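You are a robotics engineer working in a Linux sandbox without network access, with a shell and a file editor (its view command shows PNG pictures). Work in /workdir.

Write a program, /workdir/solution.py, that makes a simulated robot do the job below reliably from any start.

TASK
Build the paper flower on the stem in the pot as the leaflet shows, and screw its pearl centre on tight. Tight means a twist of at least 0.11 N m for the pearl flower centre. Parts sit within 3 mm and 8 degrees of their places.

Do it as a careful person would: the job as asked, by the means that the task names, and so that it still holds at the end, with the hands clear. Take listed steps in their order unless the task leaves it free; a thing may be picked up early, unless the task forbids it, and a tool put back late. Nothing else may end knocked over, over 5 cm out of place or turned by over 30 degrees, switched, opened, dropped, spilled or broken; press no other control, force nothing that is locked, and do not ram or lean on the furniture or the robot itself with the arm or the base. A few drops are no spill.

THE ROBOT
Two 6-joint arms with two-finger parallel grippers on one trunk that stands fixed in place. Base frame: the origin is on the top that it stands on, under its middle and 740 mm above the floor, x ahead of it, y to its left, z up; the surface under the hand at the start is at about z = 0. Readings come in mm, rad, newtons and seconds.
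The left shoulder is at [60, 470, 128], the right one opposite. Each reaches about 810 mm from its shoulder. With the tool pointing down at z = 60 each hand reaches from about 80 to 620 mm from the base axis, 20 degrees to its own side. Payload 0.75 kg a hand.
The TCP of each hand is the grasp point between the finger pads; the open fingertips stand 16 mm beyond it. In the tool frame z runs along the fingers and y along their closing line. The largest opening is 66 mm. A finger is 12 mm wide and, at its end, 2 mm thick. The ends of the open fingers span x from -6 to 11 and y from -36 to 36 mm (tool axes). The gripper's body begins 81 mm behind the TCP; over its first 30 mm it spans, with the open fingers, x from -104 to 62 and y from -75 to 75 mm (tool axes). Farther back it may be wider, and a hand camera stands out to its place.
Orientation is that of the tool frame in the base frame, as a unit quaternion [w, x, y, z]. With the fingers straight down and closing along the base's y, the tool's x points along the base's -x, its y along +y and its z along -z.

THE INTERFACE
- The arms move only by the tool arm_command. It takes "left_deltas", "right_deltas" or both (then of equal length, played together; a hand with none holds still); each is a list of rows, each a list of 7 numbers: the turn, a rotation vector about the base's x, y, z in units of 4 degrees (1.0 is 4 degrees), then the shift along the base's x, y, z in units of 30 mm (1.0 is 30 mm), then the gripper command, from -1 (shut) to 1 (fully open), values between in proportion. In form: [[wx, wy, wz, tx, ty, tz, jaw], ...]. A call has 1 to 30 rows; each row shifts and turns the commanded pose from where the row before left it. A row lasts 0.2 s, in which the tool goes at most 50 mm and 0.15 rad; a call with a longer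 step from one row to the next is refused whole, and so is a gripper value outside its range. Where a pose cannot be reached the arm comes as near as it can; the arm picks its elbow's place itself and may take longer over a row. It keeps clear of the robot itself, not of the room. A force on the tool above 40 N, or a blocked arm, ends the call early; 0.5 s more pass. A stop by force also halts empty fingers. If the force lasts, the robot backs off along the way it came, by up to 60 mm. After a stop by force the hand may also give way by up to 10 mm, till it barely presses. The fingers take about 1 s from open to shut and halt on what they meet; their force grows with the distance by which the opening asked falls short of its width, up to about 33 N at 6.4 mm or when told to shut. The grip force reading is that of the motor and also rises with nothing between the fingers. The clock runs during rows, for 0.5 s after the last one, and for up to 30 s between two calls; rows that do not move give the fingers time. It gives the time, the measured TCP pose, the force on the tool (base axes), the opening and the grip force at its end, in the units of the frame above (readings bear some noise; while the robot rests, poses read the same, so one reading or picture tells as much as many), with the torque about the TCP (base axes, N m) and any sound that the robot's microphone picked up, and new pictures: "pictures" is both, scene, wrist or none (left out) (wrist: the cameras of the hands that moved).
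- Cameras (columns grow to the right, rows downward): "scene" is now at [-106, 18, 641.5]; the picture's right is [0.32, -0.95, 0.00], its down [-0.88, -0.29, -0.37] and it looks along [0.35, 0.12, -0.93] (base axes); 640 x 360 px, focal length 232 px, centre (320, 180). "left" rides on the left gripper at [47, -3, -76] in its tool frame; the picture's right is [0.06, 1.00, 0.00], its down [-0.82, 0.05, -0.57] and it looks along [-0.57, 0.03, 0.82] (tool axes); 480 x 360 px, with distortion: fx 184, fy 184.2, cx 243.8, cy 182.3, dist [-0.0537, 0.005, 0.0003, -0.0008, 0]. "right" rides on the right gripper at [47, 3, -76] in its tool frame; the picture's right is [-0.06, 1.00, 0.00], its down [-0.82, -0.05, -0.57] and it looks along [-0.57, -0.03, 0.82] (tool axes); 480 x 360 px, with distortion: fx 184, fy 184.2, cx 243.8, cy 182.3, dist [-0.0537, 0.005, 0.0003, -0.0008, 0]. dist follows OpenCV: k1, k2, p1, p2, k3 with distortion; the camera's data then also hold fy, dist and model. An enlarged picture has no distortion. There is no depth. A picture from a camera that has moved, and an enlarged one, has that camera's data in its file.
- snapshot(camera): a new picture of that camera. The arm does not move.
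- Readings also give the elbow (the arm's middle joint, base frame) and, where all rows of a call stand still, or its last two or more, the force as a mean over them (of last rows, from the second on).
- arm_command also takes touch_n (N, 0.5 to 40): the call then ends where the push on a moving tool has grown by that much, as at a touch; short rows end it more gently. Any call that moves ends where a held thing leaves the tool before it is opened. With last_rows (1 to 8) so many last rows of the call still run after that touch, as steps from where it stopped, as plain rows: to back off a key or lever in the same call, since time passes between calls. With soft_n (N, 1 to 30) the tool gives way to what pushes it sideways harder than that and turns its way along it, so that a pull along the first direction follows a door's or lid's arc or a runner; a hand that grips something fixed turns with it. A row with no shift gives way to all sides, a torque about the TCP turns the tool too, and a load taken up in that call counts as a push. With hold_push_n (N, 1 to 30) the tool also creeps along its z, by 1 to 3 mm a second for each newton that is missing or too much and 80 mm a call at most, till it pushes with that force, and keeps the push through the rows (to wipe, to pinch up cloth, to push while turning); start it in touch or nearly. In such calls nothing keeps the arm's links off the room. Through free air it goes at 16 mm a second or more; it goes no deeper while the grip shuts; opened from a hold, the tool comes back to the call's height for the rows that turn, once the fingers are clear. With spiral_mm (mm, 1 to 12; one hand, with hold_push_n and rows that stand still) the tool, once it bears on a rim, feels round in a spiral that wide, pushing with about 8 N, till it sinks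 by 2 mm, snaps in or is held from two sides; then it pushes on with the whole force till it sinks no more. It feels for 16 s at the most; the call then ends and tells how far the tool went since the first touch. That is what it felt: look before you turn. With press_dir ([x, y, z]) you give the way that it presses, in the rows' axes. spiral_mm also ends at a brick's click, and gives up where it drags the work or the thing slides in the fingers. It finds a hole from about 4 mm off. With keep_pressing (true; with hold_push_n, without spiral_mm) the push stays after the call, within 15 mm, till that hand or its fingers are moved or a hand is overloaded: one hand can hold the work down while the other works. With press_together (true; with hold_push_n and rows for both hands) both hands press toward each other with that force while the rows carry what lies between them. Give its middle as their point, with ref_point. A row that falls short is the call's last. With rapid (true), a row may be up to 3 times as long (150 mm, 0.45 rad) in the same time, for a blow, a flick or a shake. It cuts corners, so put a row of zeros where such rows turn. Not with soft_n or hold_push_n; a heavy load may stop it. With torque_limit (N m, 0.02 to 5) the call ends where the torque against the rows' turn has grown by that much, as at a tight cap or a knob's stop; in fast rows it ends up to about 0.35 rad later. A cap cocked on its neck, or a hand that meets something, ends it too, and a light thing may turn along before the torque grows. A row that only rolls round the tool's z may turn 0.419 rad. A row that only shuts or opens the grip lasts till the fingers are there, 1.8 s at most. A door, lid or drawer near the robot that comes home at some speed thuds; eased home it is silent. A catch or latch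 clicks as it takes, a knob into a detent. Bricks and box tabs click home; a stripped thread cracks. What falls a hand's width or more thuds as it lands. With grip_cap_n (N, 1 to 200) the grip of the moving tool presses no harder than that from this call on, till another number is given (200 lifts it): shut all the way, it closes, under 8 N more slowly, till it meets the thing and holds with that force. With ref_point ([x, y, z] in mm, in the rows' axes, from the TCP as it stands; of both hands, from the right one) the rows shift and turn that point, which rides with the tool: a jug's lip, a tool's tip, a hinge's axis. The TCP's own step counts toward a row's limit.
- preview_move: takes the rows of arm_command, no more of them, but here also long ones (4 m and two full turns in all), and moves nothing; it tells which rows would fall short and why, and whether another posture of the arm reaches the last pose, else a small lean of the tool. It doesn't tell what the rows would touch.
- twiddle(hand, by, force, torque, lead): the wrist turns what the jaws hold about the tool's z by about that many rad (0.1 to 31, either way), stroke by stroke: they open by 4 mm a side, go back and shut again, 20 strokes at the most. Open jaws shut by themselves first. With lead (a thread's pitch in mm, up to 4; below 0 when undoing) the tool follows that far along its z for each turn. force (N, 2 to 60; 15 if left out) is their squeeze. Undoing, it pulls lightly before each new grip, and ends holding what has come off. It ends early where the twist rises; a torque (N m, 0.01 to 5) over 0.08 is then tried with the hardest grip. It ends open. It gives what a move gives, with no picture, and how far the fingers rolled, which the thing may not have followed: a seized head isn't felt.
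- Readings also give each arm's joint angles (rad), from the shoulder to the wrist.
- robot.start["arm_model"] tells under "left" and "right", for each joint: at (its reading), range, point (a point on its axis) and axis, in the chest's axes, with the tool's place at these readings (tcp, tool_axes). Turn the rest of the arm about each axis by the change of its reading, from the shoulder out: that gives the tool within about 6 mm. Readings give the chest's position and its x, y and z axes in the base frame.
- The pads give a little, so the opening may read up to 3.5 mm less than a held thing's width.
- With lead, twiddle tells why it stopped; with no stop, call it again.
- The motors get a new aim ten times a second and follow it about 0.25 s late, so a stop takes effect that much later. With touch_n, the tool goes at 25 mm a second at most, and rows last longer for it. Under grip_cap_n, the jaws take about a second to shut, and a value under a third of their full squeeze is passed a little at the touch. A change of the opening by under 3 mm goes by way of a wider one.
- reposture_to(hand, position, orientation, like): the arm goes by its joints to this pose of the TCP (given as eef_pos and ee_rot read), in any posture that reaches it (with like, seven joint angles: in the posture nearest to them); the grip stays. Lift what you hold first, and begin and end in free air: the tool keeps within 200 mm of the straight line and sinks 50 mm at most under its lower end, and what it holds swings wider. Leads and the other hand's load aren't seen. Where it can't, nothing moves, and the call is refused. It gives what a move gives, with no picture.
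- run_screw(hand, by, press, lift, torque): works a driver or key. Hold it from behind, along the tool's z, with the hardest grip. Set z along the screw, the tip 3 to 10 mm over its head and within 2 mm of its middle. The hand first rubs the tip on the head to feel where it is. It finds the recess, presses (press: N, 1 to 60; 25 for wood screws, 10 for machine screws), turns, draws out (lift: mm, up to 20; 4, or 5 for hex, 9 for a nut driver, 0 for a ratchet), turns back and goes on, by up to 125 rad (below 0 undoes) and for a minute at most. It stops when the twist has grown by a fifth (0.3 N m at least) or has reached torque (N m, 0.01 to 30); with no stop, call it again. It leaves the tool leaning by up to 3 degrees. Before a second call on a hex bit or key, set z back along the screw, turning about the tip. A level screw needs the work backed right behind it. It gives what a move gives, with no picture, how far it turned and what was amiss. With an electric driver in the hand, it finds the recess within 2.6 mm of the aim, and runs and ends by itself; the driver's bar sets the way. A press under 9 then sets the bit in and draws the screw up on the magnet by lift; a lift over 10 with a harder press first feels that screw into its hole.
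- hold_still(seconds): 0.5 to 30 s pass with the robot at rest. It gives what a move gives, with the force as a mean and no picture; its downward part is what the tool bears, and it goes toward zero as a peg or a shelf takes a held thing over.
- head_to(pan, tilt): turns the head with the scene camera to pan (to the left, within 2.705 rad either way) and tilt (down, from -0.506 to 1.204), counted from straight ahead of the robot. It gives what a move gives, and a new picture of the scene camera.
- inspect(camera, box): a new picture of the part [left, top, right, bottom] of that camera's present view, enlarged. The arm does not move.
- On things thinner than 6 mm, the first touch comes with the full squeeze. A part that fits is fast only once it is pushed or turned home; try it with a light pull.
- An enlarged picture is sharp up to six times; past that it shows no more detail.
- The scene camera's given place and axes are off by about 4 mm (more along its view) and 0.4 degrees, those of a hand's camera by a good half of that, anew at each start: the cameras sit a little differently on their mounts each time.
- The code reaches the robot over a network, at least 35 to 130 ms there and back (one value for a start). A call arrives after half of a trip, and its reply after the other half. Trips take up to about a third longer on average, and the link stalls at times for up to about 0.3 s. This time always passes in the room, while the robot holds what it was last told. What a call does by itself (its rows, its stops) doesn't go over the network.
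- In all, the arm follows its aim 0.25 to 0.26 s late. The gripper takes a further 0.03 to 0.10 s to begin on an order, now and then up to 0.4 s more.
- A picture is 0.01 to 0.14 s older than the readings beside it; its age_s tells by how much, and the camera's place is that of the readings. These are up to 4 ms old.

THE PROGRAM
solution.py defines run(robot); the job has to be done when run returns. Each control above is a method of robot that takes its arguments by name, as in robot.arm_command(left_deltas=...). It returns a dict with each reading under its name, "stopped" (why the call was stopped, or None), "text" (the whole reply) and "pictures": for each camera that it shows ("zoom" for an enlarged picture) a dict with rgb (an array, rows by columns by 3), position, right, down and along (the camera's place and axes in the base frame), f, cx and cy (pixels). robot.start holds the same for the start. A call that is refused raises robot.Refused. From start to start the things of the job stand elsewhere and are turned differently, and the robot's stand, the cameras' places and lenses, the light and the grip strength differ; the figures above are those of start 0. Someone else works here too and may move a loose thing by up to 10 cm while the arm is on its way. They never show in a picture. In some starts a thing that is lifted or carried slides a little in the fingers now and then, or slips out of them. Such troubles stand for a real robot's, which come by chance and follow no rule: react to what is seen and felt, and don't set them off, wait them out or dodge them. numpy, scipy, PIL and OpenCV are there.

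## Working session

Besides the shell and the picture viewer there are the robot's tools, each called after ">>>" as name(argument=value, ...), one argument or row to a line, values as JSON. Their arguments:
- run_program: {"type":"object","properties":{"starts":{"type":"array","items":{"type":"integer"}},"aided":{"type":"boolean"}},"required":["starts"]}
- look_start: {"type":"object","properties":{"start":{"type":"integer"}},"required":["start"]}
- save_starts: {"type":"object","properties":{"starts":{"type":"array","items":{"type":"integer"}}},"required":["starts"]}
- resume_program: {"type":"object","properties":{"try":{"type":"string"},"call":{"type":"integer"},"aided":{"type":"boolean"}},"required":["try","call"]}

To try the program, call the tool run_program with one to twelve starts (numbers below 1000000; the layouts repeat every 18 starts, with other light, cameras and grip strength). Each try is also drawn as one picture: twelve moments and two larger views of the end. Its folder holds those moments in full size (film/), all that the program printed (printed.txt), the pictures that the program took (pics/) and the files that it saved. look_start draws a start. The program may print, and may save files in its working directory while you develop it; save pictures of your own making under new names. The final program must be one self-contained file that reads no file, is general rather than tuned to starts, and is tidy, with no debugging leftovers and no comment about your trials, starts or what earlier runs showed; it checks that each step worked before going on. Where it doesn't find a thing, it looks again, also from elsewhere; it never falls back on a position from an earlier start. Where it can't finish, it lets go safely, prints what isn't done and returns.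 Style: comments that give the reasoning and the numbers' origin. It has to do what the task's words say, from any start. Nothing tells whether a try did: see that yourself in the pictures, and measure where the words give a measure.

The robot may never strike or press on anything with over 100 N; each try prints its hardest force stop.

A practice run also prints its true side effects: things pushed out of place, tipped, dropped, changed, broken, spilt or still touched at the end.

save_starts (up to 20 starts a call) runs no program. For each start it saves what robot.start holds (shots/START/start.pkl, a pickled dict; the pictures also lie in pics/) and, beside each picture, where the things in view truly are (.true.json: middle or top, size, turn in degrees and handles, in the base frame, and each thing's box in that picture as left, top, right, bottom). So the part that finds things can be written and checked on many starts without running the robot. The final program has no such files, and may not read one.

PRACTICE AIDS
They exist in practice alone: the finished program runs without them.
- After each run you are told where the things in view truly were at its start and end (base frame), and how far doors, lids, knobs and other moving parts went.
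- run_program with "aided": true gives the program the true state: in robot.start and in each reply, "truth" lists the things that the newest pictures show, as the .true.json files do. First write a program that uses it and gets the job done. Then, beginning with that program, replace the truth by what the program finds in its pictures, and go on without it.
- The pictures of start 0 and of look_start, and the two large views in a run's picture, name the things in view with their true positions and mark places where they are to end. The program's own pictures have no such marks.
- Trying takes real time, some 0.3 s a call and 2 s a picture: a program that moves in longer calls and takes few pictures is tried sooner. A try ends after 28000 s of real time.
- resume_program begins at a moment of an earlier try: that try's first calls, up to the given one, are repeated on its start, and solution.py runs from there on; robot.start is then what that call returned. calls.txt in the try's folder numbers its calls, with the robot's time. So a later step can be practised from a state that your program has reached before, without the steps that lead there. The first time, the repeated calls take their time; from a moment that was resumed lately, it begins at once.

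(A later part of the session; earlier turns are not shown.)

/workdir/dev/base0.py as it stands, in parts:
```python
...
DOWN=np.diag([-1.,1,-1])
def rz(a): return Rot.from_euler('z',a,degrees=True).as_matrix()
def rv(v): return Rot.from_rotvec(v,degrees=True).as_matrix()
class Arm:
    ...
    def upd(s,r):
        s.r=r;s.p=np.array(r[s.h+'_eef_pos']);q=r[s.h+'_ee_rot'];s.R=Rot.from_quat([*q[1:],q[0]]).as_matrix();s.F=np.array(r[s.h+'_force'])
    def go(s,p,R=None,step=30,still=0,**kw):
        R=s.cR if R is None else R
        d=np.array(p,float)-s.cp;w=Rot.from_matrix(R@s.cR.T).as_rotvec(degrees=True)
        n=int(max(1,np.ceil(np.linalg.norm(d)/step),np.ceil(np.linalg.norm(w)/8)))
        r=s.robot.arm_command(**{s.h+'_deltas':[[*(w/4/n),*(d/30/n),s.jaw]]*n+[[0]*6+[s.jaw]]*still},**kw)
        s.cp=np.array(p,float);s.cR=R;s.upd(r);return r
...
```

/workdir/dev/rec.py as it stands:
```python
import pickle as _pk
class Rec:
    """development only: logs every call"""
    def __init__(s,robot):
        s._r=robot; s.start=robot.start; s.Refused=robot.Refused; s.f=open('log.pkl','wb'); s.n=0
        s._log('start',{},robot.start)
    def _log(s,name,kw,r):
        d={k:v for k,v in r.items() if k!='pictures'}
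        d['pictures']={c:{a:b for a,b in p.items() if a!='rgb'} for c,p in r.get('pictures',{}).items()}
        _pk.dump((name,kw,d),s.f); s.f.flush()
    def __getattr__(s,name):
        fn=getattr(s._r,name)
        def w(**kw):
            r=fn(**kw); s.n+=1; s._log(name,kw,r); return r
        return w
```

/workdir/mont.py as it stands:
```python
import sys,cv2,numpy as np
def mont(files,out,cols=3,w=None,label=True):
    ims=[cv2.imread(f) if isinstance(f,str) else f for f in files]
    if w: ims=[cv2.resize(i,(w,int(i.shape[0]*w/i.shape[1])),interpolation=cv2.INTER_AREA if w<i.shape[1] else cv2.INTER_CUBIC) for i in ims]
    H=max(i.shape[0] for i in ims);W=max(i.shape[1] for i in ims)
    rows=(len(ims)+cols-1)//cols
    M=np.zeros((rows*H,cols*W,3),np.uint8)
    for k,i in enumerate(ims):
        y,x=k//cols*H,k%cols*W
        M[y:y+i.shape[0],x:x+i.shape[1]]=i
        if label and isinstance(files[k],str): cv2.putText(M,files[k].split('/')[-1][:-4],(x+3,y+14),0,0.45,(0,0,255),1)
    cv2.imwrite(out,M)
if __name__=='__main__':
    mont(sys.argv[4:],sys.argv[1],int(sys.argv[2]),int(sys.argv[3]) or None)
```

>>> run_program(
  starts=[1],
  aided=true,
)

```text
start 1: the program ran to its end; ended at 197 s after 119 calls; force stops 0; side effects: none; picture: runs/006_start1/film.png
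truly, at the start (base frame, mm): weighted flower pot middle [238.0, -17.0, 99.0], turned -1.0 degrees; green paper leaf pair middle [452.0, -240.0, 18.0], turned -68.0 degrees; green stem sleeve middle [473.0, 9.0, 23.0], turned 54.0 degrees; teal paper calyx middle [300.0, -328.0, 12.0], turned 83.0 degrees; large purple petal ring middle [490.0, 313.0, 21.0], turned 32.0 degrees; pink petal ring middle [263.0, 135.0, 18.0], turned -114.0 degrees; small white petal ring middle [141.0, -229.0, 7.0], turned 82.0 degrees; yellow stamen ring middle [416.0, -50.0, 6.0], turned -86.0 degrees; pearl flower centre middle [107.0, -97.0, 12.0], turned 26.0 degrees; leaf board middle [343.0, -235.0, 3.0], turned -90.0 degrees; petal board middle [346.0, 256.0, 3.0], turned -93.0 degrees; flower leaflet middle [624.0, -20.0, 133.0], turned -91.0 degrees; orange t-shirt middle [297.0, 537.0, 40.0], its own corners (two of the hem, then the upper outer ends) [[378.0, 557.0, 11.0], [298.0, 570.0, 6.0], [224.0, 604.0, 6.0], [329.0, 459.0, 11.0]], the middle of its top edge [217.0, 499.0, 16.0], 19% lying open
truly, at the end (base frame, mm): weighted flower pot middle [238.0, -17.0, 99.0], turned -1.0 degrees; green paper leaf pair middle [452.0, -240.0, 18.0], turned -68.0 degrees; green stem sleeve middle [473.0, 9.0, 23.0], turned 54.0 degrees; teal paper calyx middle [300.0, -328.0, 12.0], turned 83.0 degrees; large purple petal ring middle [490.0, 313.0, 21.0], turned 32.0 degrees; pink petal ring middle [263.0, 135.0, 18.0], turned -114.0 degrees; small white petal ring middle [141.0, -229.0, 7.0], turned 82.0 degrees; yellow stamen ring middle [416.0, -50.0, 6.0], turned -86.0 degrees; pearl flower centre middle [107.0, -97.0, 12.0], turned 26.0 degrees; orange t-shirt middle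 [297.0, 537.0, 40.0], its own corners (two of the hem, then the upper outer ends) [[378.0, 557.0, 11.0], [298.0, 570.0, 6.0], [224.0, 604.0, 6.0], [329.0, 459.0, 11.0]], the middle of its top edge [217.0, 499.0, 16.0], 19% lying open; t-shirt tray middle [383.0, 543.0, 23.0], turned -90.0 degrees; blue t-shirt middle [467.0, 549.0, 34.0], its own corners (two of the hem, then the upper outer ends) [[514.0, 572.0, 6.0], [501.0, 512.0, 5.0], [479.0, 470.0, 5.0], [436.0, 579.0, 5.0]], the middle of its top edge [480.0, 493.0, 33.0], 19% lying open
arr [0.3 6.8 1.5] [-0.11 -0.46  0.  ] [-2.1  5.8 -2.2]
still [0.5 6.5 1.4] [-0.23 -0.46  0.  ] [-2.2  4.  -0.8]
still [0.5 6.5 1.4] [-0.23 -0.46  0.  ] [-1.9  2.5 -0.5]
still [0.5 6.4 1.4] [-0.23 -0.46  0.  ] [-1.2  2.5 -0.5]
0 1 [300.5 300.7 301.2 301.6 305.9 306.7 306.8 307.2] [308.  50. 300.] [307.2  52.4 284.6] [ 4.4 -8.4  4.1]
0 -1 [306.9 306.6 306.1 305.3 304.6 303.5 302.7 302. ] [300.  50. 300.] [302.   53.3 284.4] [ 4.4 -5.2  1.1]
1 1 [53.8 54.9 55.8 56.4 57.1 58.4 59.  60.1] [300.  58. 300.] [299.1  60.1 284.6] [ 10.2 -16.4   9.9]
1 -1 [60.2 60.1 60.6 61.1 60.9 60.1 59.2 57.8] [300.  50. 300.] [299.1  57.8 300.3] [-6.8 12.6 -8.9]
2 1 [300.3 301.6 303.3 303.3 304.8 304.8 306.4 306.8] [300.  50. 308.] [297.9  58.9 306.8] [-4.3  7.4 -4.6]
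2 -1 [306.2 305.7 305.4 292.7 288.3 287.3 287.3 284.8] [300.  50. 300.] [301.1  53.1 284.8] [  8.2 -13.8   8.7]
```

```bash
cd /workdir; ls runs/006*; ls runs/006*/pics | wc -l; python3 mont.py pics/m1.png 4 0 $(ls runs/006*/pics/*left.png | sed -n '2p;5p;8p;11p;14p;21p;24p;27p')
```

```text
calls.txt
film
film.png
log.pkl
pics
printed.txt
solution.py
128
```

View /workdir/pics/m1.png

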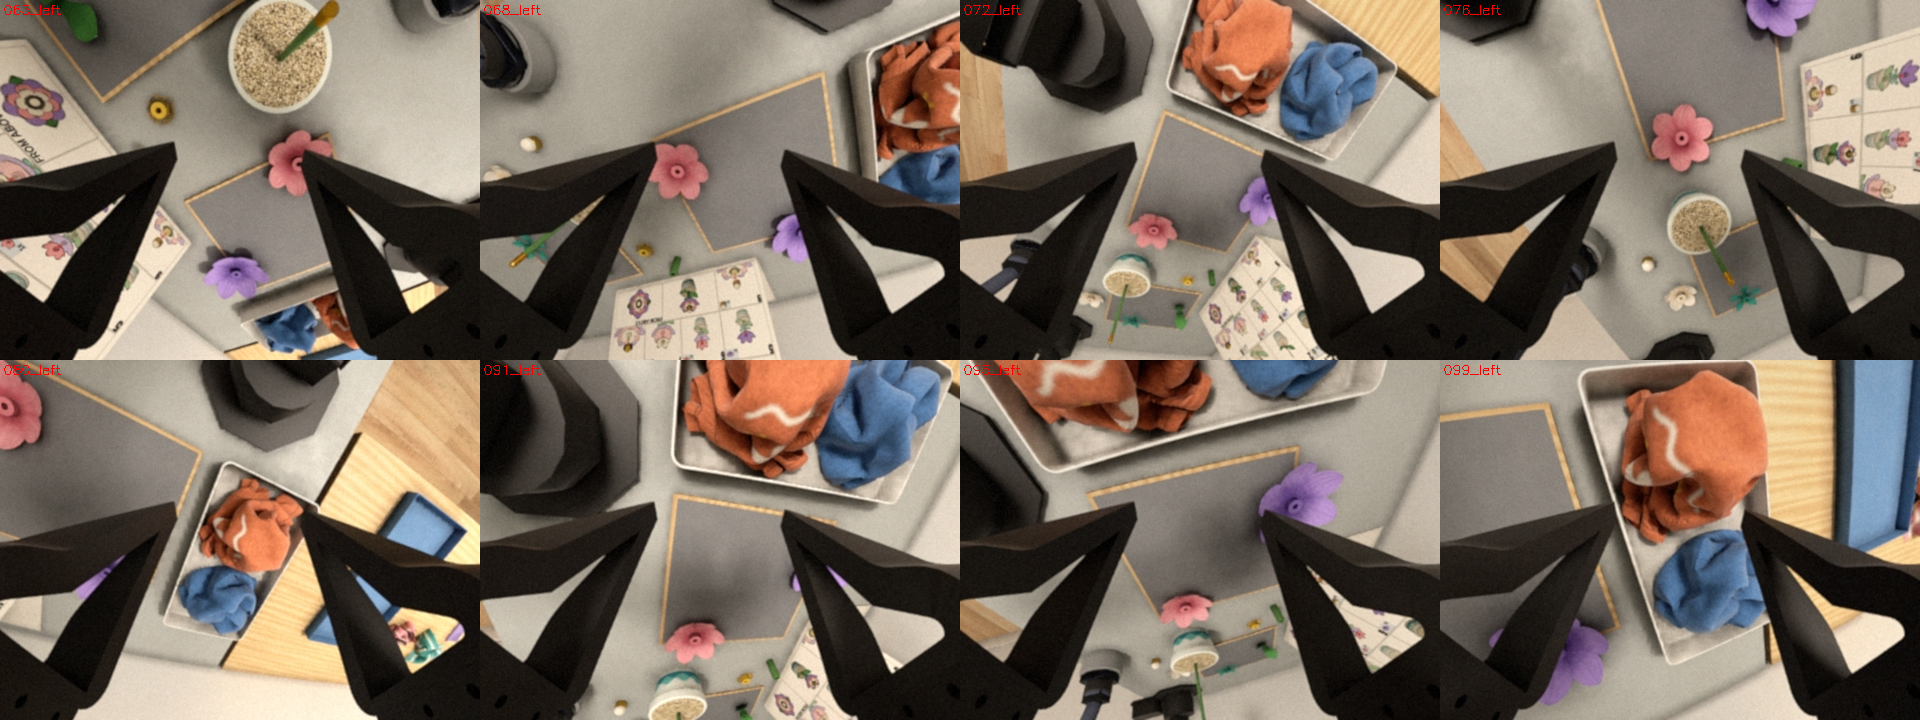

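```bash
cd /workdir; cat > dev/kin0.py <<'E'
JOINTS=[0,1,3,4,5,6]
def rot(axis,a):
    x,y,z=axis;K=np.array([[0,-z,y],[z,0,-x],[-y,x,0]])
    return np.eye(3)+np.sin(a)*K+(1-np.cos(a))*K@K
class Kin:
    def __init__(s,start,h):
        m=start['arm_model'][h];c=np.array(start['chest position'])
        s.at=np.array(m['at'])[JOINTS];s.lim=np.array(m['range'])[JOINTS]
        s.pt=np.array(m['point'])[JOINTS]+c;ax=np.array(m['axis'])[JOINTS];s.ax=ax/np.linalg.norm(ax,axis=1)[:,None]
        s.tcp=np.array(m['tcp'])+c;s.R0=Rot.from_matrix(np.array(m['tool_axes']).T).as_matrix()
    def fk(s,q,jac=False):
        R=np.eye(3);t=np.zeros(3);A=[];P=[]
        for i in range(6):
            A.append(R@s.ax[i]);P.append(R@s.pt[i]+t)
            Ri=rot(s.ax[i],q[i]-s.at[i]);t=t+R@(s.pt[i]-Ri@s.pt[i]);R=R@Ri
        p=R@s.tcp+t;R=R@s.R0
        if not jac: return p,R
        A=np.array(A);P=np.array(P)
        return p,R,np.vstack([np.cross(A,p-P).T,A.T]),P
    def ik(s,p,R,q):
        q=np.array(q,float)
        for i in range(30):
            p1,R1,J,_=s.fk(q,True);e=np.r_[p-p1,Rot.from_matrix(R@R1.T).as_rotvec()]
            if abs(e[:3]).max()<1e-4 and abs(e[3:]).max()<1e-6: break
            d=np.linalg.solve(J,e);q+=d/max(1,abs(d).max()/0.4)
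        return q
E
cat > an.py <<'E'
import pickle,glob,sys,json,cv2
exec(open('/workdir/dev/base0.py').read());exec(open('/workdir/dev/kin0.py').read())
def rundir(n): return glob.glob(f'/workdir/runs/{int(n):03d}_*')[0]
def load(n):
    f=open(rundir(n)+'/log.pkl','rb');L=[]
    while True:
        try:L.append(pickle.load(f))
        except EOFError:return L
def track(L,h):
    st=L[0][2];K=Kin(st,h);q=np.array(st[h+'_joint angles'])[JOINTS];cp=np.array(st[h+'_eef_pos']);e=st[h+'_ee_rot'];cR=Rot.from_quat([*e[1:],e[0]]).as_matrix()
    out=[]
    for i,(n,kw,r) in enumerate(L):
        if h+'_deltas' in kw:
            for row in kw[h+'_deltas']:
                cp=cp+np.array(row[3:6])*30;cR=rv(np.array(row[:3])*4)@cR
            qm=np.array(r[h+'_joint angles'])[JOINTS]
            out.append((i,K.ik(cp,cR,qm),qm,cp,np.array(r[h+'_eef_pos']),r))
    return K,out
E
python3 - <<'E'
from an import *
L=load(6);K,o=track(L,'left')
np.set_printoptions(precision=1,formatter={'float':lambda x:'%6.1f'%x})
pq=o[0][1]
for i,qc,qm,cp,p,r in o[:70]:
    J=K.fk(qm,True)[2];tau=J.T@np.r_[np.array(r['left_force'])/1000,r['left_wrist_torque']]
    print(i,(qc-pq)*1000,(qm-qc)*1000,p-cp,tau[:3]);pq=qc
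E
```

```text
1 [   0.0    0.0    0.0    0.0    0.0    0.0] [   3.3   18.8  -28.0    2.7    7.8    6.0] [   4.0   -2.8    4.1] [  -0.0    0.1   -1.7]
4 [ 698.7 1228.9 -1579.4    0.6  350.1  699.2] [  -6.5  -93.2  167.4   -7.8  -82.3   -9.1] [   0.3    6.8    1.5] [  -0.5   -0.2    0.5]
5 [  -0.0  -37.3   75.2   -0.0  -37.9   -0.0] [  -4.5  -46.9   78.2   -7.8  -39.4   -9.1] [   0.5    6.5    1.4] [   0.0   -0.7   -0.0]
6 [  -0.0  -61.8  124.9   -0.0  -63.1   -0.1] [  -4.5   14.9  -47.7   -7.8   25.7   -9.1] [   0.5    6.5    1.4] [   0.3   -0.6   -0.1]
7 [   0.0    0.0    0.0    0.0    0.0    0.0] [  -4.5   14.9  -47.7   -7.8   25.7   -9.1] [   0.5    6.4    1.4] [  -0.0   -0.5   -0.1]
8 [  -1.8    8.1  -15.4    0.0    7.3   -1.8] [  -2.7   10.8  -36.3   -7.8   20.3   -7.3] [  -0.5    6.3    0.9] [   0.0   -0.4    0.1]
9 [  -1.8   69.6 -139.5    0.0   69.9   -1.7] [  -0.9  -57.8  100.3   -7.8  -49.6   -5.5] [  -1.3    6.0    1.2] [   0.3   -0.3    0.1]
10 [  -1.8   -1.5    4.1   -0.0   -2.6   -1.8] [  -1.1  -56.3   94.2   -7.8  -47.0   -3.7] [  -1.8    5.9    0.9] [   0.2   -0.3    0.0]
11 [  -1.8   -1.5    4.1   -0.0   -2.6   -1.8] [   0.7  -52.8   90.0   -7.8  -44.4   -2.0] [  -2.4    6.0    0.7] [   0.3   -0.8   -0.1]
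12 [  -1.8   -3.5    8.2   -0.0   -4.6   -1.8] [  -0.6  -47.2  138.9   -7.8  -73.8   -2.2] [   0.9    2.1  -14.6] [   0.3   -0.1   -0.9]
13 [  -1.8   -2.1    5.2   -0.0   -3.1   -1.8] [  -0.8  -45.2  133.7   -7.8  -70.7   -2.4] [   0.7    2.7  -14.4] [   0.5    1.5    0.7]
14 [  -1.8   -2.1    5.3   -0.0   -3.2   -1.8] [  -1.0  -43.0  127.3   -7.8  -67.5   -0.6] [  -0.2    2.8  -14.0] [  -0.1    1.5    0.6]
15 [  -1.8  -37.3   76.3   -0.0  -39.0   -1.8] [   0.7   -7.7   58.0   -7.8  -31.5    1.2] [  -0.8    2.4  -15.4] [   0.2   -0.2   -1.1]
16 [   1.8   -3.7    6.5    0.0   -2.8    1.8] [  -1.0  -13.0   75.6   -7.8  -39.7   -0.6] [  -0.1    2.6  -16.6] [  -0.1   -0.0   -1.2]
17 [   1.8   46.1  -94.0    0.0   47.9    1.8] [  -2.8  -80.1  209.6   -7.8 -107.6   -2.4] [   0.6    3.3  -16.4] [   0.1   -0.5   -1.8]
18 [   1.8  147.4 -298.7    0.1  151.3    1.9] [  -4.6 -235.4  524.3   -7.9 -266.0   -4.3] [   1.1    3.8  -16.4] [  -0.1   -0.8   -2.2]
19 [   1.8   -5.7   10.6   -0.0   -4.9    1.8] [  -4.3 -233.7  518.7   -7.9 -265.1   -6.1] [   1.3    3.5  -16.6] [  -0.2   -0.4   -2.1]
20 [   1.8 -335.0  675.6   -0.2 -340.6    1.5] [  -4.1  101.3 -154.9   -7.7   75.5   -5.6] [   1.6    3.2  -16.1] [  -0.2    0.7   -0.5]
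21 [   1.8    0.9   -2.9    0.0    2.0    1.8] [  -3.9   97.4 -149.0   -7.7   73.5   -5.3] [   1.5    3.2  -15.8] [  -0.0   -0.3   -1.8]
22 [   1.8    1.1   -3.1    0.0    2.1    1.8] [  -4.7   87.3 -131.9   -7.7   64.4   -5.1] [   1.7    3.4  -15.8] [  -0.7   -0.9   -2.3]
23 [   1.8    2.0   -5.1    0.0    3.1    1.8] [  -4.5   85.3 -126.8   -7.7   61.3   -5.9] [   2.0    3.3  -15.6] [  -0.6    0.5   -0.6]
24 [  -1.0  128.3 -260.8    0.1  132.5   -0.9] [  -3.5  -59.0  166.1   -7.8  -85.2   -5.0] [   1.3    2.8  -15.9] [  -0.1   -1.0   -2.7]
25 [  -1.0  -11.1   20.7   -0.0   -9.5   -1.0] [  -2.4  -57.9  161.4   -7.8  -82.7   -4.0] [   0.9    2.9  -15.0] [   0.4   -1.4   -3.0]
26 [  -1.0   29.5  -61.4    0.0   31.9   -1.0] [  -1.4  -96.4  237.8   -7.8 -121.5   -3.0] [   0.3    2.8  -15.2] [  -0.1   -1.5   -3.2]
27 [  -1.0  -69.9  139.3   -0.0  -69.4   -1.1] [  -0.4  -36.6  117.5   -7.8  -61.1   -1.9] [  -0.1    2.4  -15.4] [   0.2   -1.2   -3.2]
28 [  -1.0   50.6 -103.9    0.0   53.3   -1.0] [   0.7  -94.1  237.4   -7.8 -121.4   -0.9] [  -0.3    2.1  -15.3] [   0.4   -1.3   -3.4]
29 [  -1.0 -169.4  340.4   -0.1 -171.0   -1.2] [  -0.3   64.3  -85.0   -7.7   41.6    0.3] [  -0.3    2.4  -14.8] [   0.4   -1.3   -3.4]
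30 [  -1.1  155.2 -315.2    0.1  160.0   -0.9] [   0.8  -97.9  242.2   -7.8 -124.4    1.2] [  -0.5    2.0  -15.3] [   0.0   -1.1   -3.3]
31 [  -1.1  -22.1   42.8   -0.0  -20.7   -1.1] [   1.8  -84.9  215.5   -7.8 -110.7    2.3] [  -0.9    2.1  -15.4] [  -0.3   -1.4   -3.6]
32 [   1.1   22.1  -42.8    0.0   20.7    1.1] [   0.8 -106.9  258.2   -7.8 -131.4    1.2] [  -0.9    3.2  -15.3] [   0.1    0.8    0.0]
33 [   1.1   47.5  -94.1    0.0   46.6    1.1] [  -1.3 -154.4  341.3   -7.8 -174.1    0.1] [  -0.4    4.1  -11.9] [   0.3    2.2    1.8]
34 [   1.0  -61.4  125.8   -0.0  -64.4    1.0] [  -2.3  -93.0  194.6   -7.8 -100.7   -0.9] [  -0.8    5.6   -6.8] [   0.2    2.0    2.4]
35 [   1.0 -130.2  264.6   -0.1 -134.5    0.9] [  -3.4   37.1  -84.0   -7.7   40.8   -1.8] [  -1.1    7.1   -2.9] [  -0.1    2.1    2.9]
36 [   1.0    2.1   -2.4   -0.0    0.4    1.0] [  -3.4   35.1  -93.6   -7.7   43.4   -2.8] [  -1.3    7.9   -0.0] [  -0.4    1.0    2.7]
37 [   1.0  218.6 -439.6    0.1  221.0    1.2] [  -4.4 -170.5  323.0   -7.8 -165.6   -4.1] [  -1.6    8.1    0.3] [  -0.5    1.9    3.0]
38 [   1.0  -51.7  106.2   -0.0  -54.5    1.0] [  -3.5 -113.8  209.8   -7.8 -109.2   -5.0] [  -1.6    8.2   -0.3] [  -0.1    2.1    3.3]
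39 [   1.0 -126.6  257.5   -0.1 -130.9    0.9] [  -4.5   33.9  -87.7   -7.7   40.7   -5.9] [  -0.9    7.8    0.3] [  -0.2    1.5    2.6]
40 [  -0.0  -16.6   30.9   -0.0  -14.3   -0.0] [  -4.5   50.5 -120.5   -7.7   55.0   -5.9] [  -0.9    7.7   -0.7] [  -0.1   -0.3    0.1]
41 [  -0.0   -3.9    5.2   -0.0   -1.3   -0.0] [  -4.5   56.3 -133.8   -7.7   65.3   -5.9] [  -1.3    8.5   -0.4] [  -0.2    1.3    2.5]
42 [   0.0  195.6 -397.6    0.1  202.0    0.2] [  -2.5 -115.3  210.8   -7.8 -110.7   -6.1] [  -1.0    7.4    0.3] [  -0.0    1.0    1.8]
43 [  -0.0  -57.6  113.6   -0.0  -56.0   -0.1] [  -2.5  -57.7   97.2   -7.8  -54.7   -6.1] [  -1.0    7.3   -0.7] [  -0.5    0.2    0.7]
44 [   0.0    4.5  -11.6    0.0    7.1    0.0] [  -2.5  -51.1   84.8   -7.8  -47.8   -6.1] [  -1.3    7.9   -0.2] [  -0.1    0.5    1.4]
45 [   0.0   -0.3   -1.9   -0.0    2.3    0.0] [  -2.5  -50.8   86.7   -7.8  -50.1   -6.1] [  -1.3    7.9   -1.2] [   0.0    0.2    0.8]
46 [   0.0    2.9   -8.5    0.0    5.6    0.0] [  -2.5  -41.7   65.2   -7.8  -36.6   -6.1] [  -1.9    8.6   -0.6] [  -0.4    0.6    1.2]
47 [   0.0   -1.2   -0.1   -0.0    1.3   -0.0] [  -2.5  -40.5   62.3   -7.8  -36.0   -6.1] [  -2.1    8.9   -1.2] [   0.0    0.4    1.1]
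48 [   0.0    4.2   -5.9    0.0    1.7    0.0] [  -2.5  -34.7   49.2   -7.8  -28.6   -6.1] [  -1.8    8.3   -0.8] [  -0.8   -0.1    0.6]
49 [  -0.0   -0.5    3.6   -0.0   -3.1   -0.0] [  -2.5  -32.2   46.6   -7.8  -25.6   -6.1] [  -1.7    8.1   -0.3] [   0.1   -0.6   -0.3]
50 [   0.0   34.7  -67.4    0.0   32.7    0.0] [  -2.5  -66.9  114.0   -7.8  -58.2   -6.1] [  -1.7    8.1    0.4] [   0.2   -0.5   -0.4]
51 [  -0.0  -40.5   84.4   -0.0  -43.8   -0.0] [  -2.5  -28.4   82.6   -7.8  -42.4   -6.1] [   0.4    4.7  -11.3] [   0.1    0.3   -0.9]
52 [   0.0   53.6 -105.6    0.0   52.0    0.1] [  -2.5  -82.0  209.2   -7.8 -105.4   -6.1] [   0.6    3.7  -14.7] [   0.0   -0.5   -1.8]
53 [  -0.0 -194.7  395.7   -0.1 -201.0   -0.2] [  -2.5   95.7 -150.5   -7.7   76.7   -5.9] [   0.8    3.9  -14.7] [   0.2   -0.6   -2.3]
54 [   0.0    3.8   -5.0    0.0    1.2    0.0] [  -2.5   91.9 -145.5   -7.7   74.4   -3.9] [   0.8    3.9  -13.7] [   0.1    0.4   -1.1]
55 [   0.0    4.7   -6.8    0.0    2.1    0.0] [  -2.5   85.3 -126.7   -7.7   63.3   -3.9] [   1.1    3.1  -15.2] [  -0.1   -1.4   -2.7]
56 [ -93.1   25.2  124.2  230.4 -248.3  982.2] [   6.6  -17.0   83.1  -29.1  -25.4   -7.2] [  -1.8    5.1  -16.8] [   0.3    2.2    1.9]
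57 [-123.2 -363.6  489.8 -258.0  196.8 -2422.6] [ -16.2    9.6   15.3   21.9    6.8   -4.5] [   0.2    3.3   -7.3] [   0.2   -0.4   -3.2]
58 [ 147.3  464.9 -607.7  195.0 -106.3 1487.3] [-106.5  -97.3    0.0  -23.0  282.1 -861.8] [ -36.9  174.3   -5.6] [   0.1    1.4    3.0]
59 [  78.4 -505.1  744.1  -28.3 -317.6  331.4] [-182.9 -417.1  515.9  -24.7  129.7 -1000.2] [ -36.2  172.9   -8.1] [  -0.3    0.1   -2.4]
60 [ -37.8  399.5 -710.4 -177.8  626.4  -54.9] [-142.1 -455.6  682.3  -81.9  -52.7 -978.3] [ -39.9  174.0   -4.8] [  -0.1    0.3    2.4]
61 [ -28.9   72.0  -72.3   -9.3 -128.2 -866.3] [ -99.2 -625.6 1021.6 -158.6 -277.5 -911.0] [ -36.1  172.1  -11.3] [   0.1    0.1   -2.3]
62 [-284.4 -802.7 1023.4  113.6 -320.3 -221.1] [-391.8 -350.0  321.2 -190.1   65.8 -1238.0] [ -34.3  173.8   -4.2] [   0.3    0.2   -1.9]
63 [ 395.3  950.7 -1338.3 -288.0  486.7  986.2] [-115.1 -750.7 1252.5   -5.2 -332.0 -826.2] [ -38.7  175.0   -4.9] [  -0.4    0.2    2.3]
64 [-209.6 -1073.2 1494.5  416.4 -493.9 -1421.9] [-377.6 -482.5  320.0 -187.6  159.9 -1212.3] [ -35.7  173.7   -2.2] [   0.2    0.3   -2.0]
65 [ 355.3 1284.5 -1867.0 -377.4  645.6  179.1] [  37.1 -946.0 1600.0 -140.2 -584.7 -705.4] [ -37.9  176.2   -5.7] [  -1.2    0.4    2.8]
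66 [ -60.2 -171.6  343.6   76.9 -248.6 1521.5] [ -90.7 -741.4 1269.4   21.8 -321.1 -853.9] [ -36.7  172.3  -11.2] [   0.1   -0.3   -2.8]
67 [-452.2 -1237.5 1699.2  265.3 -531.6  243.7] [-747.5 -207.9  161.3  -63.4  343.6 -1554.6] [ -34.7  175.1   -2.5] [  -0.1   -0.1   -2.1]
68 [ -65.7  179.3 -190.2 -102.2  103.0   94.5] [-607.9 -219.1  219.5  -54.3  216.6 -1427.1] [ -39.9  175.6   -3.5] [  -0.0    0.1    2.1]
69 [ 174.2 1079.5 -1677.9  -43.5  586.4 -336.5] [-238.0 -734.6 1272.4  -36.8 -349.8 -1054.6] [ -37.8  177.1   -6.4] [   0.1    0.6    2.9]
70 [ 194.4 -860.1 1421.9 -250.4 -499.6   -2.5] [-277.4 -401.4  433.5  -41.3   92.8 -1085.1] [ -34.3  172.9   -4.8] [   0.2    0.2   -2.2]
71 [-513.6  219.0 -167.8  205.5  130.0   85.4] [-398.8 -209.5  336.3 -137.9   23.8 -1228.5] [ -37.7  176.4   -5.8] [   0.0    0.1    2.1]
72 [ 413.2 -537.2  454.4  -59.1  -63.7 -1373.2] [-370.0 -452.2  320.9 -232.8   83.5 -1265.3] [ -35.0  174.2   -1.6] [   0.2    0.0   -1.6]
```

```bash
cd /workdir; cat > dev/t2.py <<'E'
def run(robot):
    robot=Rec(robot)
    L,R=Arm(robot,'left'),Arm(robot,'right')
    K=Kin(robot.start,'left')
    R.go([300,-200,260],rz(90)@rv([0,-55,0])@DOWN)
    r=robot.reposture_to(hand='left',position=[300,130,200],orientation=[0,0,1,0]);print(r['text'][:300])
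    A=L;A.upd(r);A.cp=np.array([300,130,200.]);A.cR=DOWN
    robot.snapshot(camera='right');robot.inspect(camera='right',box=[140,40,340,240]);robot.snapshot(camera='scene')
    q=K.ik(A.cp,A.cR,np.array(r['left_joint angles'])[JOINTS])
    for j in range(6):
        st=[0.002,0.006,0.008,0.004,0.004,0.004][j]
        for sg,n in ((1,8),(-1,16),(1,16),(-1,8)):
            for i in range(n):
                q[j]+=sg*st;A.go(*K.fk(q))
    A.go([300,130,200],rz(90)@DOWN)
    robot.snapshot(camera='right');robot.inspect(camera='right',box=[140,40,340,240]);robot.snapshot(camera='scene');robot.inspect(camera='scene',box=[130,30,350,170])
E
cat dev/rec.py dev/base0.py dev/kin0.py dev/t2.py > solution.py
```

```text
(no output)
```

>>> run_program(
  starts=[1],
)

```text
start 1: the program ran to its end; ended at 232 s after 298 calls; force stops 0; side effects: none; picture: runs/007_start1/film.png
truly, at the start (base frame, mm): weighted flower pot middle [238.0, -17.0, 99.0], turned -1.0 degrees; green paper leaf pair middle [452.0, -240.0, 18.0], turned -68.0 degrees; green stem sleeve middle [473.0, 9.0, 23.0], turned 54.0 degrees; teal paper calyx middle [300.0, -328.0, 12.0], turned 83.0 degrees; large purple petal ring middle [490.0, 313.0, 21.0], turned 32.0 degrees; pink petal ring middle [263.0, 135.0, 18.0], turned -114.0 degrees; small white petal ring middle [141.0, -229.0, 7.0], turned 82.0 degrees; yellow stamen ring middle [416.0, -50.0, 6.0], turned -86.0 degrees; pearl flower centre middle [107.0, -97.0, 12.0], turned 26.0 degrees; leaf board middle [343.0, -235.0, 3.0], turned -90.0 degrees; petal board middle [346.0, 256.0, 3.0], turned -93.0 degrees; flower leaflet middle [624.0, -20.0, 133.0], turned -91.0 degrees; orange t-shirt middle [297.0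, 537.0, 40.0], its own corners (two of the hem, then the upper outer ends) [[378.0, 557.0, 11.0], [298.0, 570.0, 6.0], [224.0, 604.0, 6.0], [329.0, 459.0, 11.0]], the middle of its top edge [217.0, 499.0, 16.0], 19% lying open
truly, at the end (base frame, mm): weighted flower pot middle [238.0, -17.0, 99.0], turned -1.0 degrees; green paper leaf pair middle [452.0, -240.0, 18.0], turned -68.0 degrees; green stem sleeve middle [473.0, 9.0, 23.0], turned 54.0 degrees; teal paper calyx middle [300.0, -328.0, 12.0], turned 83.0 degrees; large purple petal ring middle [490.0, 313.0, 21.0], turned 32.0 degrees; pink petal ring middle [263.0, 135.0, 18.0], turned -114.0 degrees; small white petal ring middle [141.0, -229.0, 7.0], turned 82.0 degrees; yellow stamen ring middle [416.0, -50.0, 6.0], turned -86.0 degrees; pearl flower centre middle [107.0, -97.0, 12.0], turned 26.0 degrees; petal board middle [346.0, 256.0, 3.0], turned -93.0 degrees; leaf board middle [343.0, -235.0, 3.0], turned -90.0 degrees; flower leaflet middle [624.0, -20.0, 133.0], turned -91.0 degrees; orange t-shirt middle [297.0, 537.0, 40.0], its own corners (two of the hem, then the upper outer ends) [[378.0, 557.0, 11.0], [298.0, 570.0, 6.0], [224.0, 604.0, 6.0], [329.0, 459.0, 11.0]], the middle of its top edge [217.0, 499.0, 16.0], 19% lying open
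clock: 4.1
left_eef_pos: [300.9, 131.4, 199.3]
left_ee_rot: [-0.003, 0.001, 1.0, 0.002]
left_force: [1.2, -0.5, 4.3]
left_wrist_torque: [0.2, 0.14, -0.02]
left_gripper_width: 66.0
left_grip_force: 0.0
left_joint angles: [0.951, 0.197, 0.0, 1.412, 0.002, 1.539, 0.948]
left_elbow: [128.0, 375.0, 411.1
```

```bash
cd /workdir; python3 - <<'E'
from an import *
L=load(7);K=Kin(L[0][2],'left')
cp=np.array([300,130,200.]);cR=DOWN;o=[]
for n,kw,r in L:
    if 'left_deltas' in kw:
        for row in kw['left_deltas']: cp=cp+np.array(row[3:6])*30;cR=rv(np.array(row[:3])*4)@cR
        qm=np.array(r['left_joint angles'])[JOINTS]
        J=K.fk(qm,True)[2];tau=J.T@np.r_[np.array(r['left_force'])/1000,r['left_wrist_torque']]
        o.append((K.ik(cp,cR,qm),qm,tau,K.fk(qm)[0]-r['left_eef_pos']))
qc=np.array([x[0] for x in o]);qm=np.array([x[1] for x in o]);tau=np.array([x[2] for x in o])
print(np.array([x[3] for x in o]).mean(0),np.array([x[3] for x in o]).std(0))
np.set_printoptions(linewidth=250)
for j in range(6):
    s=slice(48*j,48*j+48)
    print(j,'err',np.round((qm-qc)[s,j]*1000).astype(int));print('  q',np.round((qm[s,j]-qm[s,j][0])*1000).astype(int));print('  t',np.round(tau[s,j]*(10 if j<3 else 100)).astype(int))
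L=load(6)
for i in range(56,120):
    t=L[i][2]['text']
    ex=[l for l in t.split('\n') if not l.startswith(('clock','left_','right_','chest','head','left joints','right joints'))]
    if ex: print(i,ex)
E
ls runs/007*/pics; python3 mont.py pics/m1.png 3 0 $(ls runs/007*/pics/*.png | tail -7 | sed 6d)
```

```text
[ 0.09 -0.01 -0.15] [0.21 0.23 0.31]
0 err [-5 -4 -4 -2 -3 -1 -1 -2  0  2  4  3  5  3  5  4  4  3  3  3  3  2  4  2  0 -2 -4 -2 -2 -4 -3 -1 -3 -4 -2 -2 -1 -1 -1  0  2  4  4  3  5  5  4  0]
  q [  0   3   5   9  10  14  16  17  17  17  17  14  14  10  10   7   5   2   0  -2  -4  -7  -7 -11 -11 -11 -11  -7  -5  -5  -2   2   2   3   7   9  12  14  16  19  19  19  17  14  14  12   9   3]
  t [-2 -3 -2  1  0  1 -2 -4  3  0 -4  2  3  4  1  4  2  2  6  3  7  3  3  2 -1 -4  3 -1 -4 -6 -1 -1 -3 -3 -4  1 -3 -3  0  0 -3  0  0  1  2  3  5  3]
1 err [ 6  3  1  4 -1  2  3  1  7 13 19 25 31 37 41 40 44 40 40 34 40 41 36 42 35 29 23 17 11  5  6  1  6  0  3  4 -1 -1  5  8 15 21 27 33 39 40 41 38]
  q [  0   3   7  16  17  26  33  37  37  37  37  37  37  37  35  28  26  16  10  -2  -2  -7 -18 -18 -19 -19 -19 -19 -19 -19 -12 -11   0   0   9  16  17  23  35  44  45  45  45  45  45  40  35  26]
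  t [-14   3  -3  -1 -10  -6  -1  -9   0   4   5   7  14   2  15   7  25   9   7  -1   8  17  -1  16   2   6  -4  -5  -6  -2   5  -7   4 -13  -2   0 -10  -8   4  10   2   6   9   3   5   4   8   6]
2 err [-2 -1 -1  0  1  2  4  1 11 16 15 12 13 16  7  8  9 10  6  5 13 16 13  7  1  3 -1  0  2  3  3 -1  3  4 -1  2  1 -2 -1  1  9 17 10 14 10 14 14 11]
  q [  0   9  17  26  35  44  54  59  61  58  49  38  31  26   9   2  -5 -12 -24 -33 -33 -38 -49 -63 -61 -51 -47 -38 -28 -19 -11  -7   5  14  17  28  35  40  49  59  59  59  44  40  28  24  16   5]
  t [-16 -25 -32 -29 -31 -28 -30 -32  -7  13  13  12  10  -4   3  14  13  17   6   7  17  12  17   4 -15 -28 -25 -23 -17 -28 -28 -24 -26 -27 -22 -26 -21 -26 -25 -22  21  16   0  20  18  15  18  21]
3 err [-3 -4 -8  0 -4 -8 -1 -5 -1  3 -2  2 -1  1  5  1  5  0  4  1  3  4  4  1  1 -1 -5 -2 -1 -5 -4 -3 -5 -4 -1 -5 -4 -2 -6 -5  1  1  5  2  4  8  5  2]
  q [  0   3   3  15  15  15  26  26  26  26  17  17  10   8   8   0   0  -9  -9 -16 -18 -21 -25 -32 -28 -26 -26 -19 -14 -14  -9  -4  -2   3  10  10  15  21  21  26  28  24  24  17  15  15   8   1]
  t [ 16   0   4   6   2 -34 -12 -14 -14  10  10   8  13  13  21  -8  25  25   3  14 -11  10   7   2  17   2 -17  14  -4 -21  -6 -22 -13 -18  -2  -9 -31  -7 -18 -17   1  24   5   3  11  22  13  -4]
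4 err [ -3   0  -4  -8  -2  -6 -10  -7  -1   3   7  11  -2   2   2   4   7   9   1   5   7   7   8   3  -1  -3  -7  -6  -5  -5  -2  -6  -3  -7  -4  -8  -5  -9  -6 -10  -6   0  -2   2   6   9  11   8]
  q [  0   7   7   7  17  17  17  24  26  26  26  26   9   9   5   3   2   0 -12 -12 -14 -18 -21 -30 -30 -28 -28 -23 -18 -14  -7  -7   0   0   7   7  14  14  21  21  21  23  17  17  17  16  14   7]
  t [ -47   12  -41  -91    3 -141 -116  -31    7    4   76  120  -96   11   23   85  104  135  -44   15   56   63  150   24   75    9 -113   38   13   22   30 -122    2 -102   26 -102   -4 -103  -70  -79  -96    4  -89   -7  104  153  138   52]
5 err [ -3  -7  -4  -6  -5  -3  -7  -4   1   5   4   8   5   2   6   7   5   6   8   3   4   8   7   6   2  -2  -3  -7  -4  -6 -10  -7  -6 -10  -4  -2  -6  -7  -6 -10  -2   2   2   6   5   2   6   3]
  q [  0   0   7   9  14  20  20  27  28  28  23  23  16   9   9   6   0  -3  -5 -14 -17 -17 -22 -27 -27 -27 -24 -24 -17 -15 -15  -8  -3  -3   7  13  13  16  21  21  25  25  21  21  16   9   9   2]
  t [-1 -1 -2 -2 -3 -2 -1 -2 -2 -5  6  4  2  4  6  1  5  5  3  0  1  3  4  4  2  1 -4 -3 -4  0 -2  1 -3 -4 -5 -4 -7 -4 -4 -3 -3 -5 -3  4  2 -1  2  2]
58 ['left hand out of reach, approached as far as the arm can: row 4 (row 4: joint 5 at its end (1 is at the shoulder); short by 8.0 mm and 0.035 rad)']
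88 ['right hand out of reach, approached as far as the arm can: row 11 (row 11: joint 5 at its end (1 is at the shoulder); short by 11.0 mm and 0.035 rad)']
89 ['right hand out of reach, approached as far as the arm can: row 5 (row 5: joint 5 at its end (1 is at the shoulder); short by 30.0 mm and 0.017 rad)']
90 ['right hand out of reach, approached as far as the arm can: row 3 (row 3: joint 5 at its end (1 is at the shoulder); short by 7.0 mm and 0.07 rad)']
96 ['right hand out of reach, approached as far as the arm can: row 3 (row 3: joint 6 at its end (1 is at the shoulder); short by 7.0 mm and 0.017 rad)']
100 ['right hand out of reach, approached as far as the arm can: row 4 (row 4: joint 5 at its end (1 is at the shoulder); short by 12.0 mm and 0.07 rad)']
000_left.json
000_left.png
000_right.json
000_right.png
000_scene.json
000_scene.png
003_right.json
003_right.png
004_zoom.json
004_zoom.png
005_scene.json
005_scene.png
328_right.json
328_right.png
329_zoom.json
329_zoom.png
330_scene.json
330_scene.png
331_zoom.json
331_zoom.png
```

View /workdir/pics/m1.png

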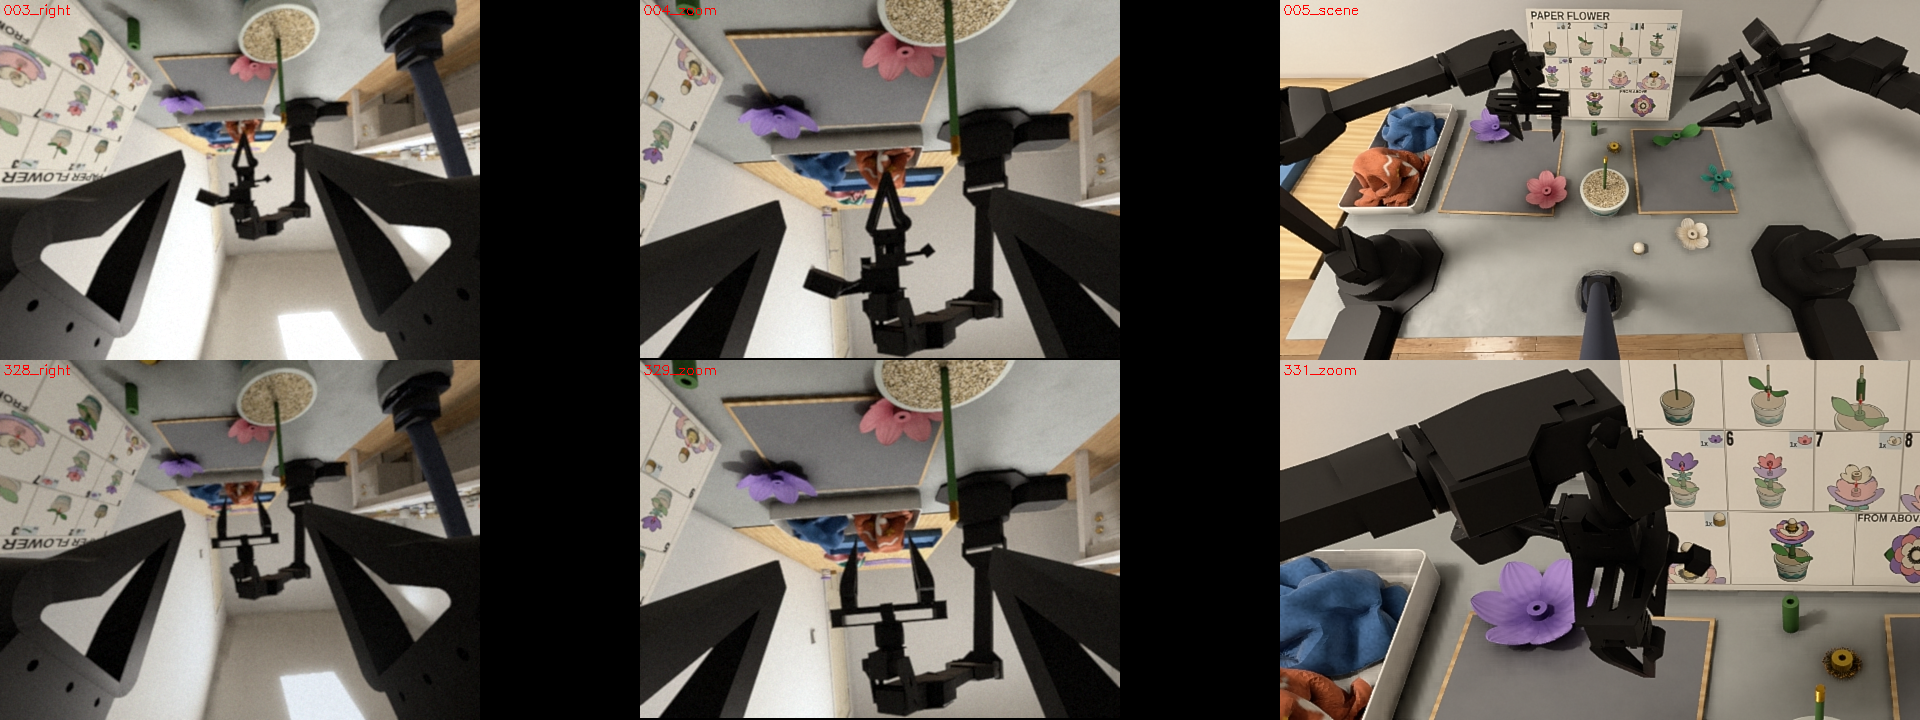

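```bash
cd /workdir; cat >> an.py <<'E'
from scipy.optimize import least_squares
def camR(c): return Rot.from_matrix(np.array([c['right'],c['down'],c['along']]).T).as_matrix()
def proj(c,X,R=None,p=None):
    R=camR(c) if R is None else R;p=np.array(c['position']) if p is None else p
    Y=(np.asarray(X,float)-p)@R;x=Y[...,0]/Y[...,2];y=Y[...,1]/Y[...,2]
    if 'dist' in c:
        k1,k2,p1,p2,_=c['dist'];r2=x*x+y*y;g=1+k1*r2+k2*r2*r2
        x,y=x*g+2*p1*x*y+p2*(r2+2*x*x),y*g+p1*(r2+2*y*y)+2*p2*x*y
    return np.stack([c['cx']+c['f']*x,c['cy']+c.get('fy',c['f'])*y],-1)
E
python3 - <<'E'
from an import *
import itertools
np.set_printoptions(precision=1,formatter={'float':lambda x:'%5.1f'%x})
for s in range(12):
    d=pickle.load(open(f'shots/{s}/start.pkl','rb'))
    for h in ['left','right']:
        c=d['pictures'][h];T=[t for t in json.load(open(f'shots/{s}/pics/000_{h}.true.json'))['things'] if t.get('tilt',1)==0 and max(t['size'])<200]
        C=[np.array(t['centre'])+(np.array(list(itertools.product([-.5,.5],repeat=3)))*t['size'])@rz(t['yaw']).T for t in T]
        R0=camR(c)
        def f(x):
            r=[]
            for t,X in zip(T,C):
                u=proj(c,X,rv(x[:3])@R0,c['position']+x[3:]);b=np.array(t['box']);ok=(b>0)&(b<[479,359,479,359])
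                r+=list((np.r_[u.min(0),u.max(0)]-b)[ok])
            return np.r_[r,x[3:]*0.01]
        o=least_squares(f,np.zeros(6),loss='soft_l1');x=o.x
        tcp=np.array(d[h+'_eef_pos']);dt=c['position']+x[3:]+rv(x[:3])@(tcp-c['position'])-tcp
        K=Kin(d,h);q=np.array(d[h+'_joint angles'])[JOINTS];p,R=K.fk(q);dq=K.ik(p+dt,rv(x[:3])@R,q)-q
        print(s,h[0],len(o.fun),'%.2f'%np.std(o.fun),'rot',x[:3],'cam',x[3:],'tcp',dt,'dq',np.degrees(dq))
E
```

```text
Traceback (most recent call last):
  File "<stdin>", line 16, in <module>
  File "<stdin>", line 13, in f
KeyError: 'box'
```

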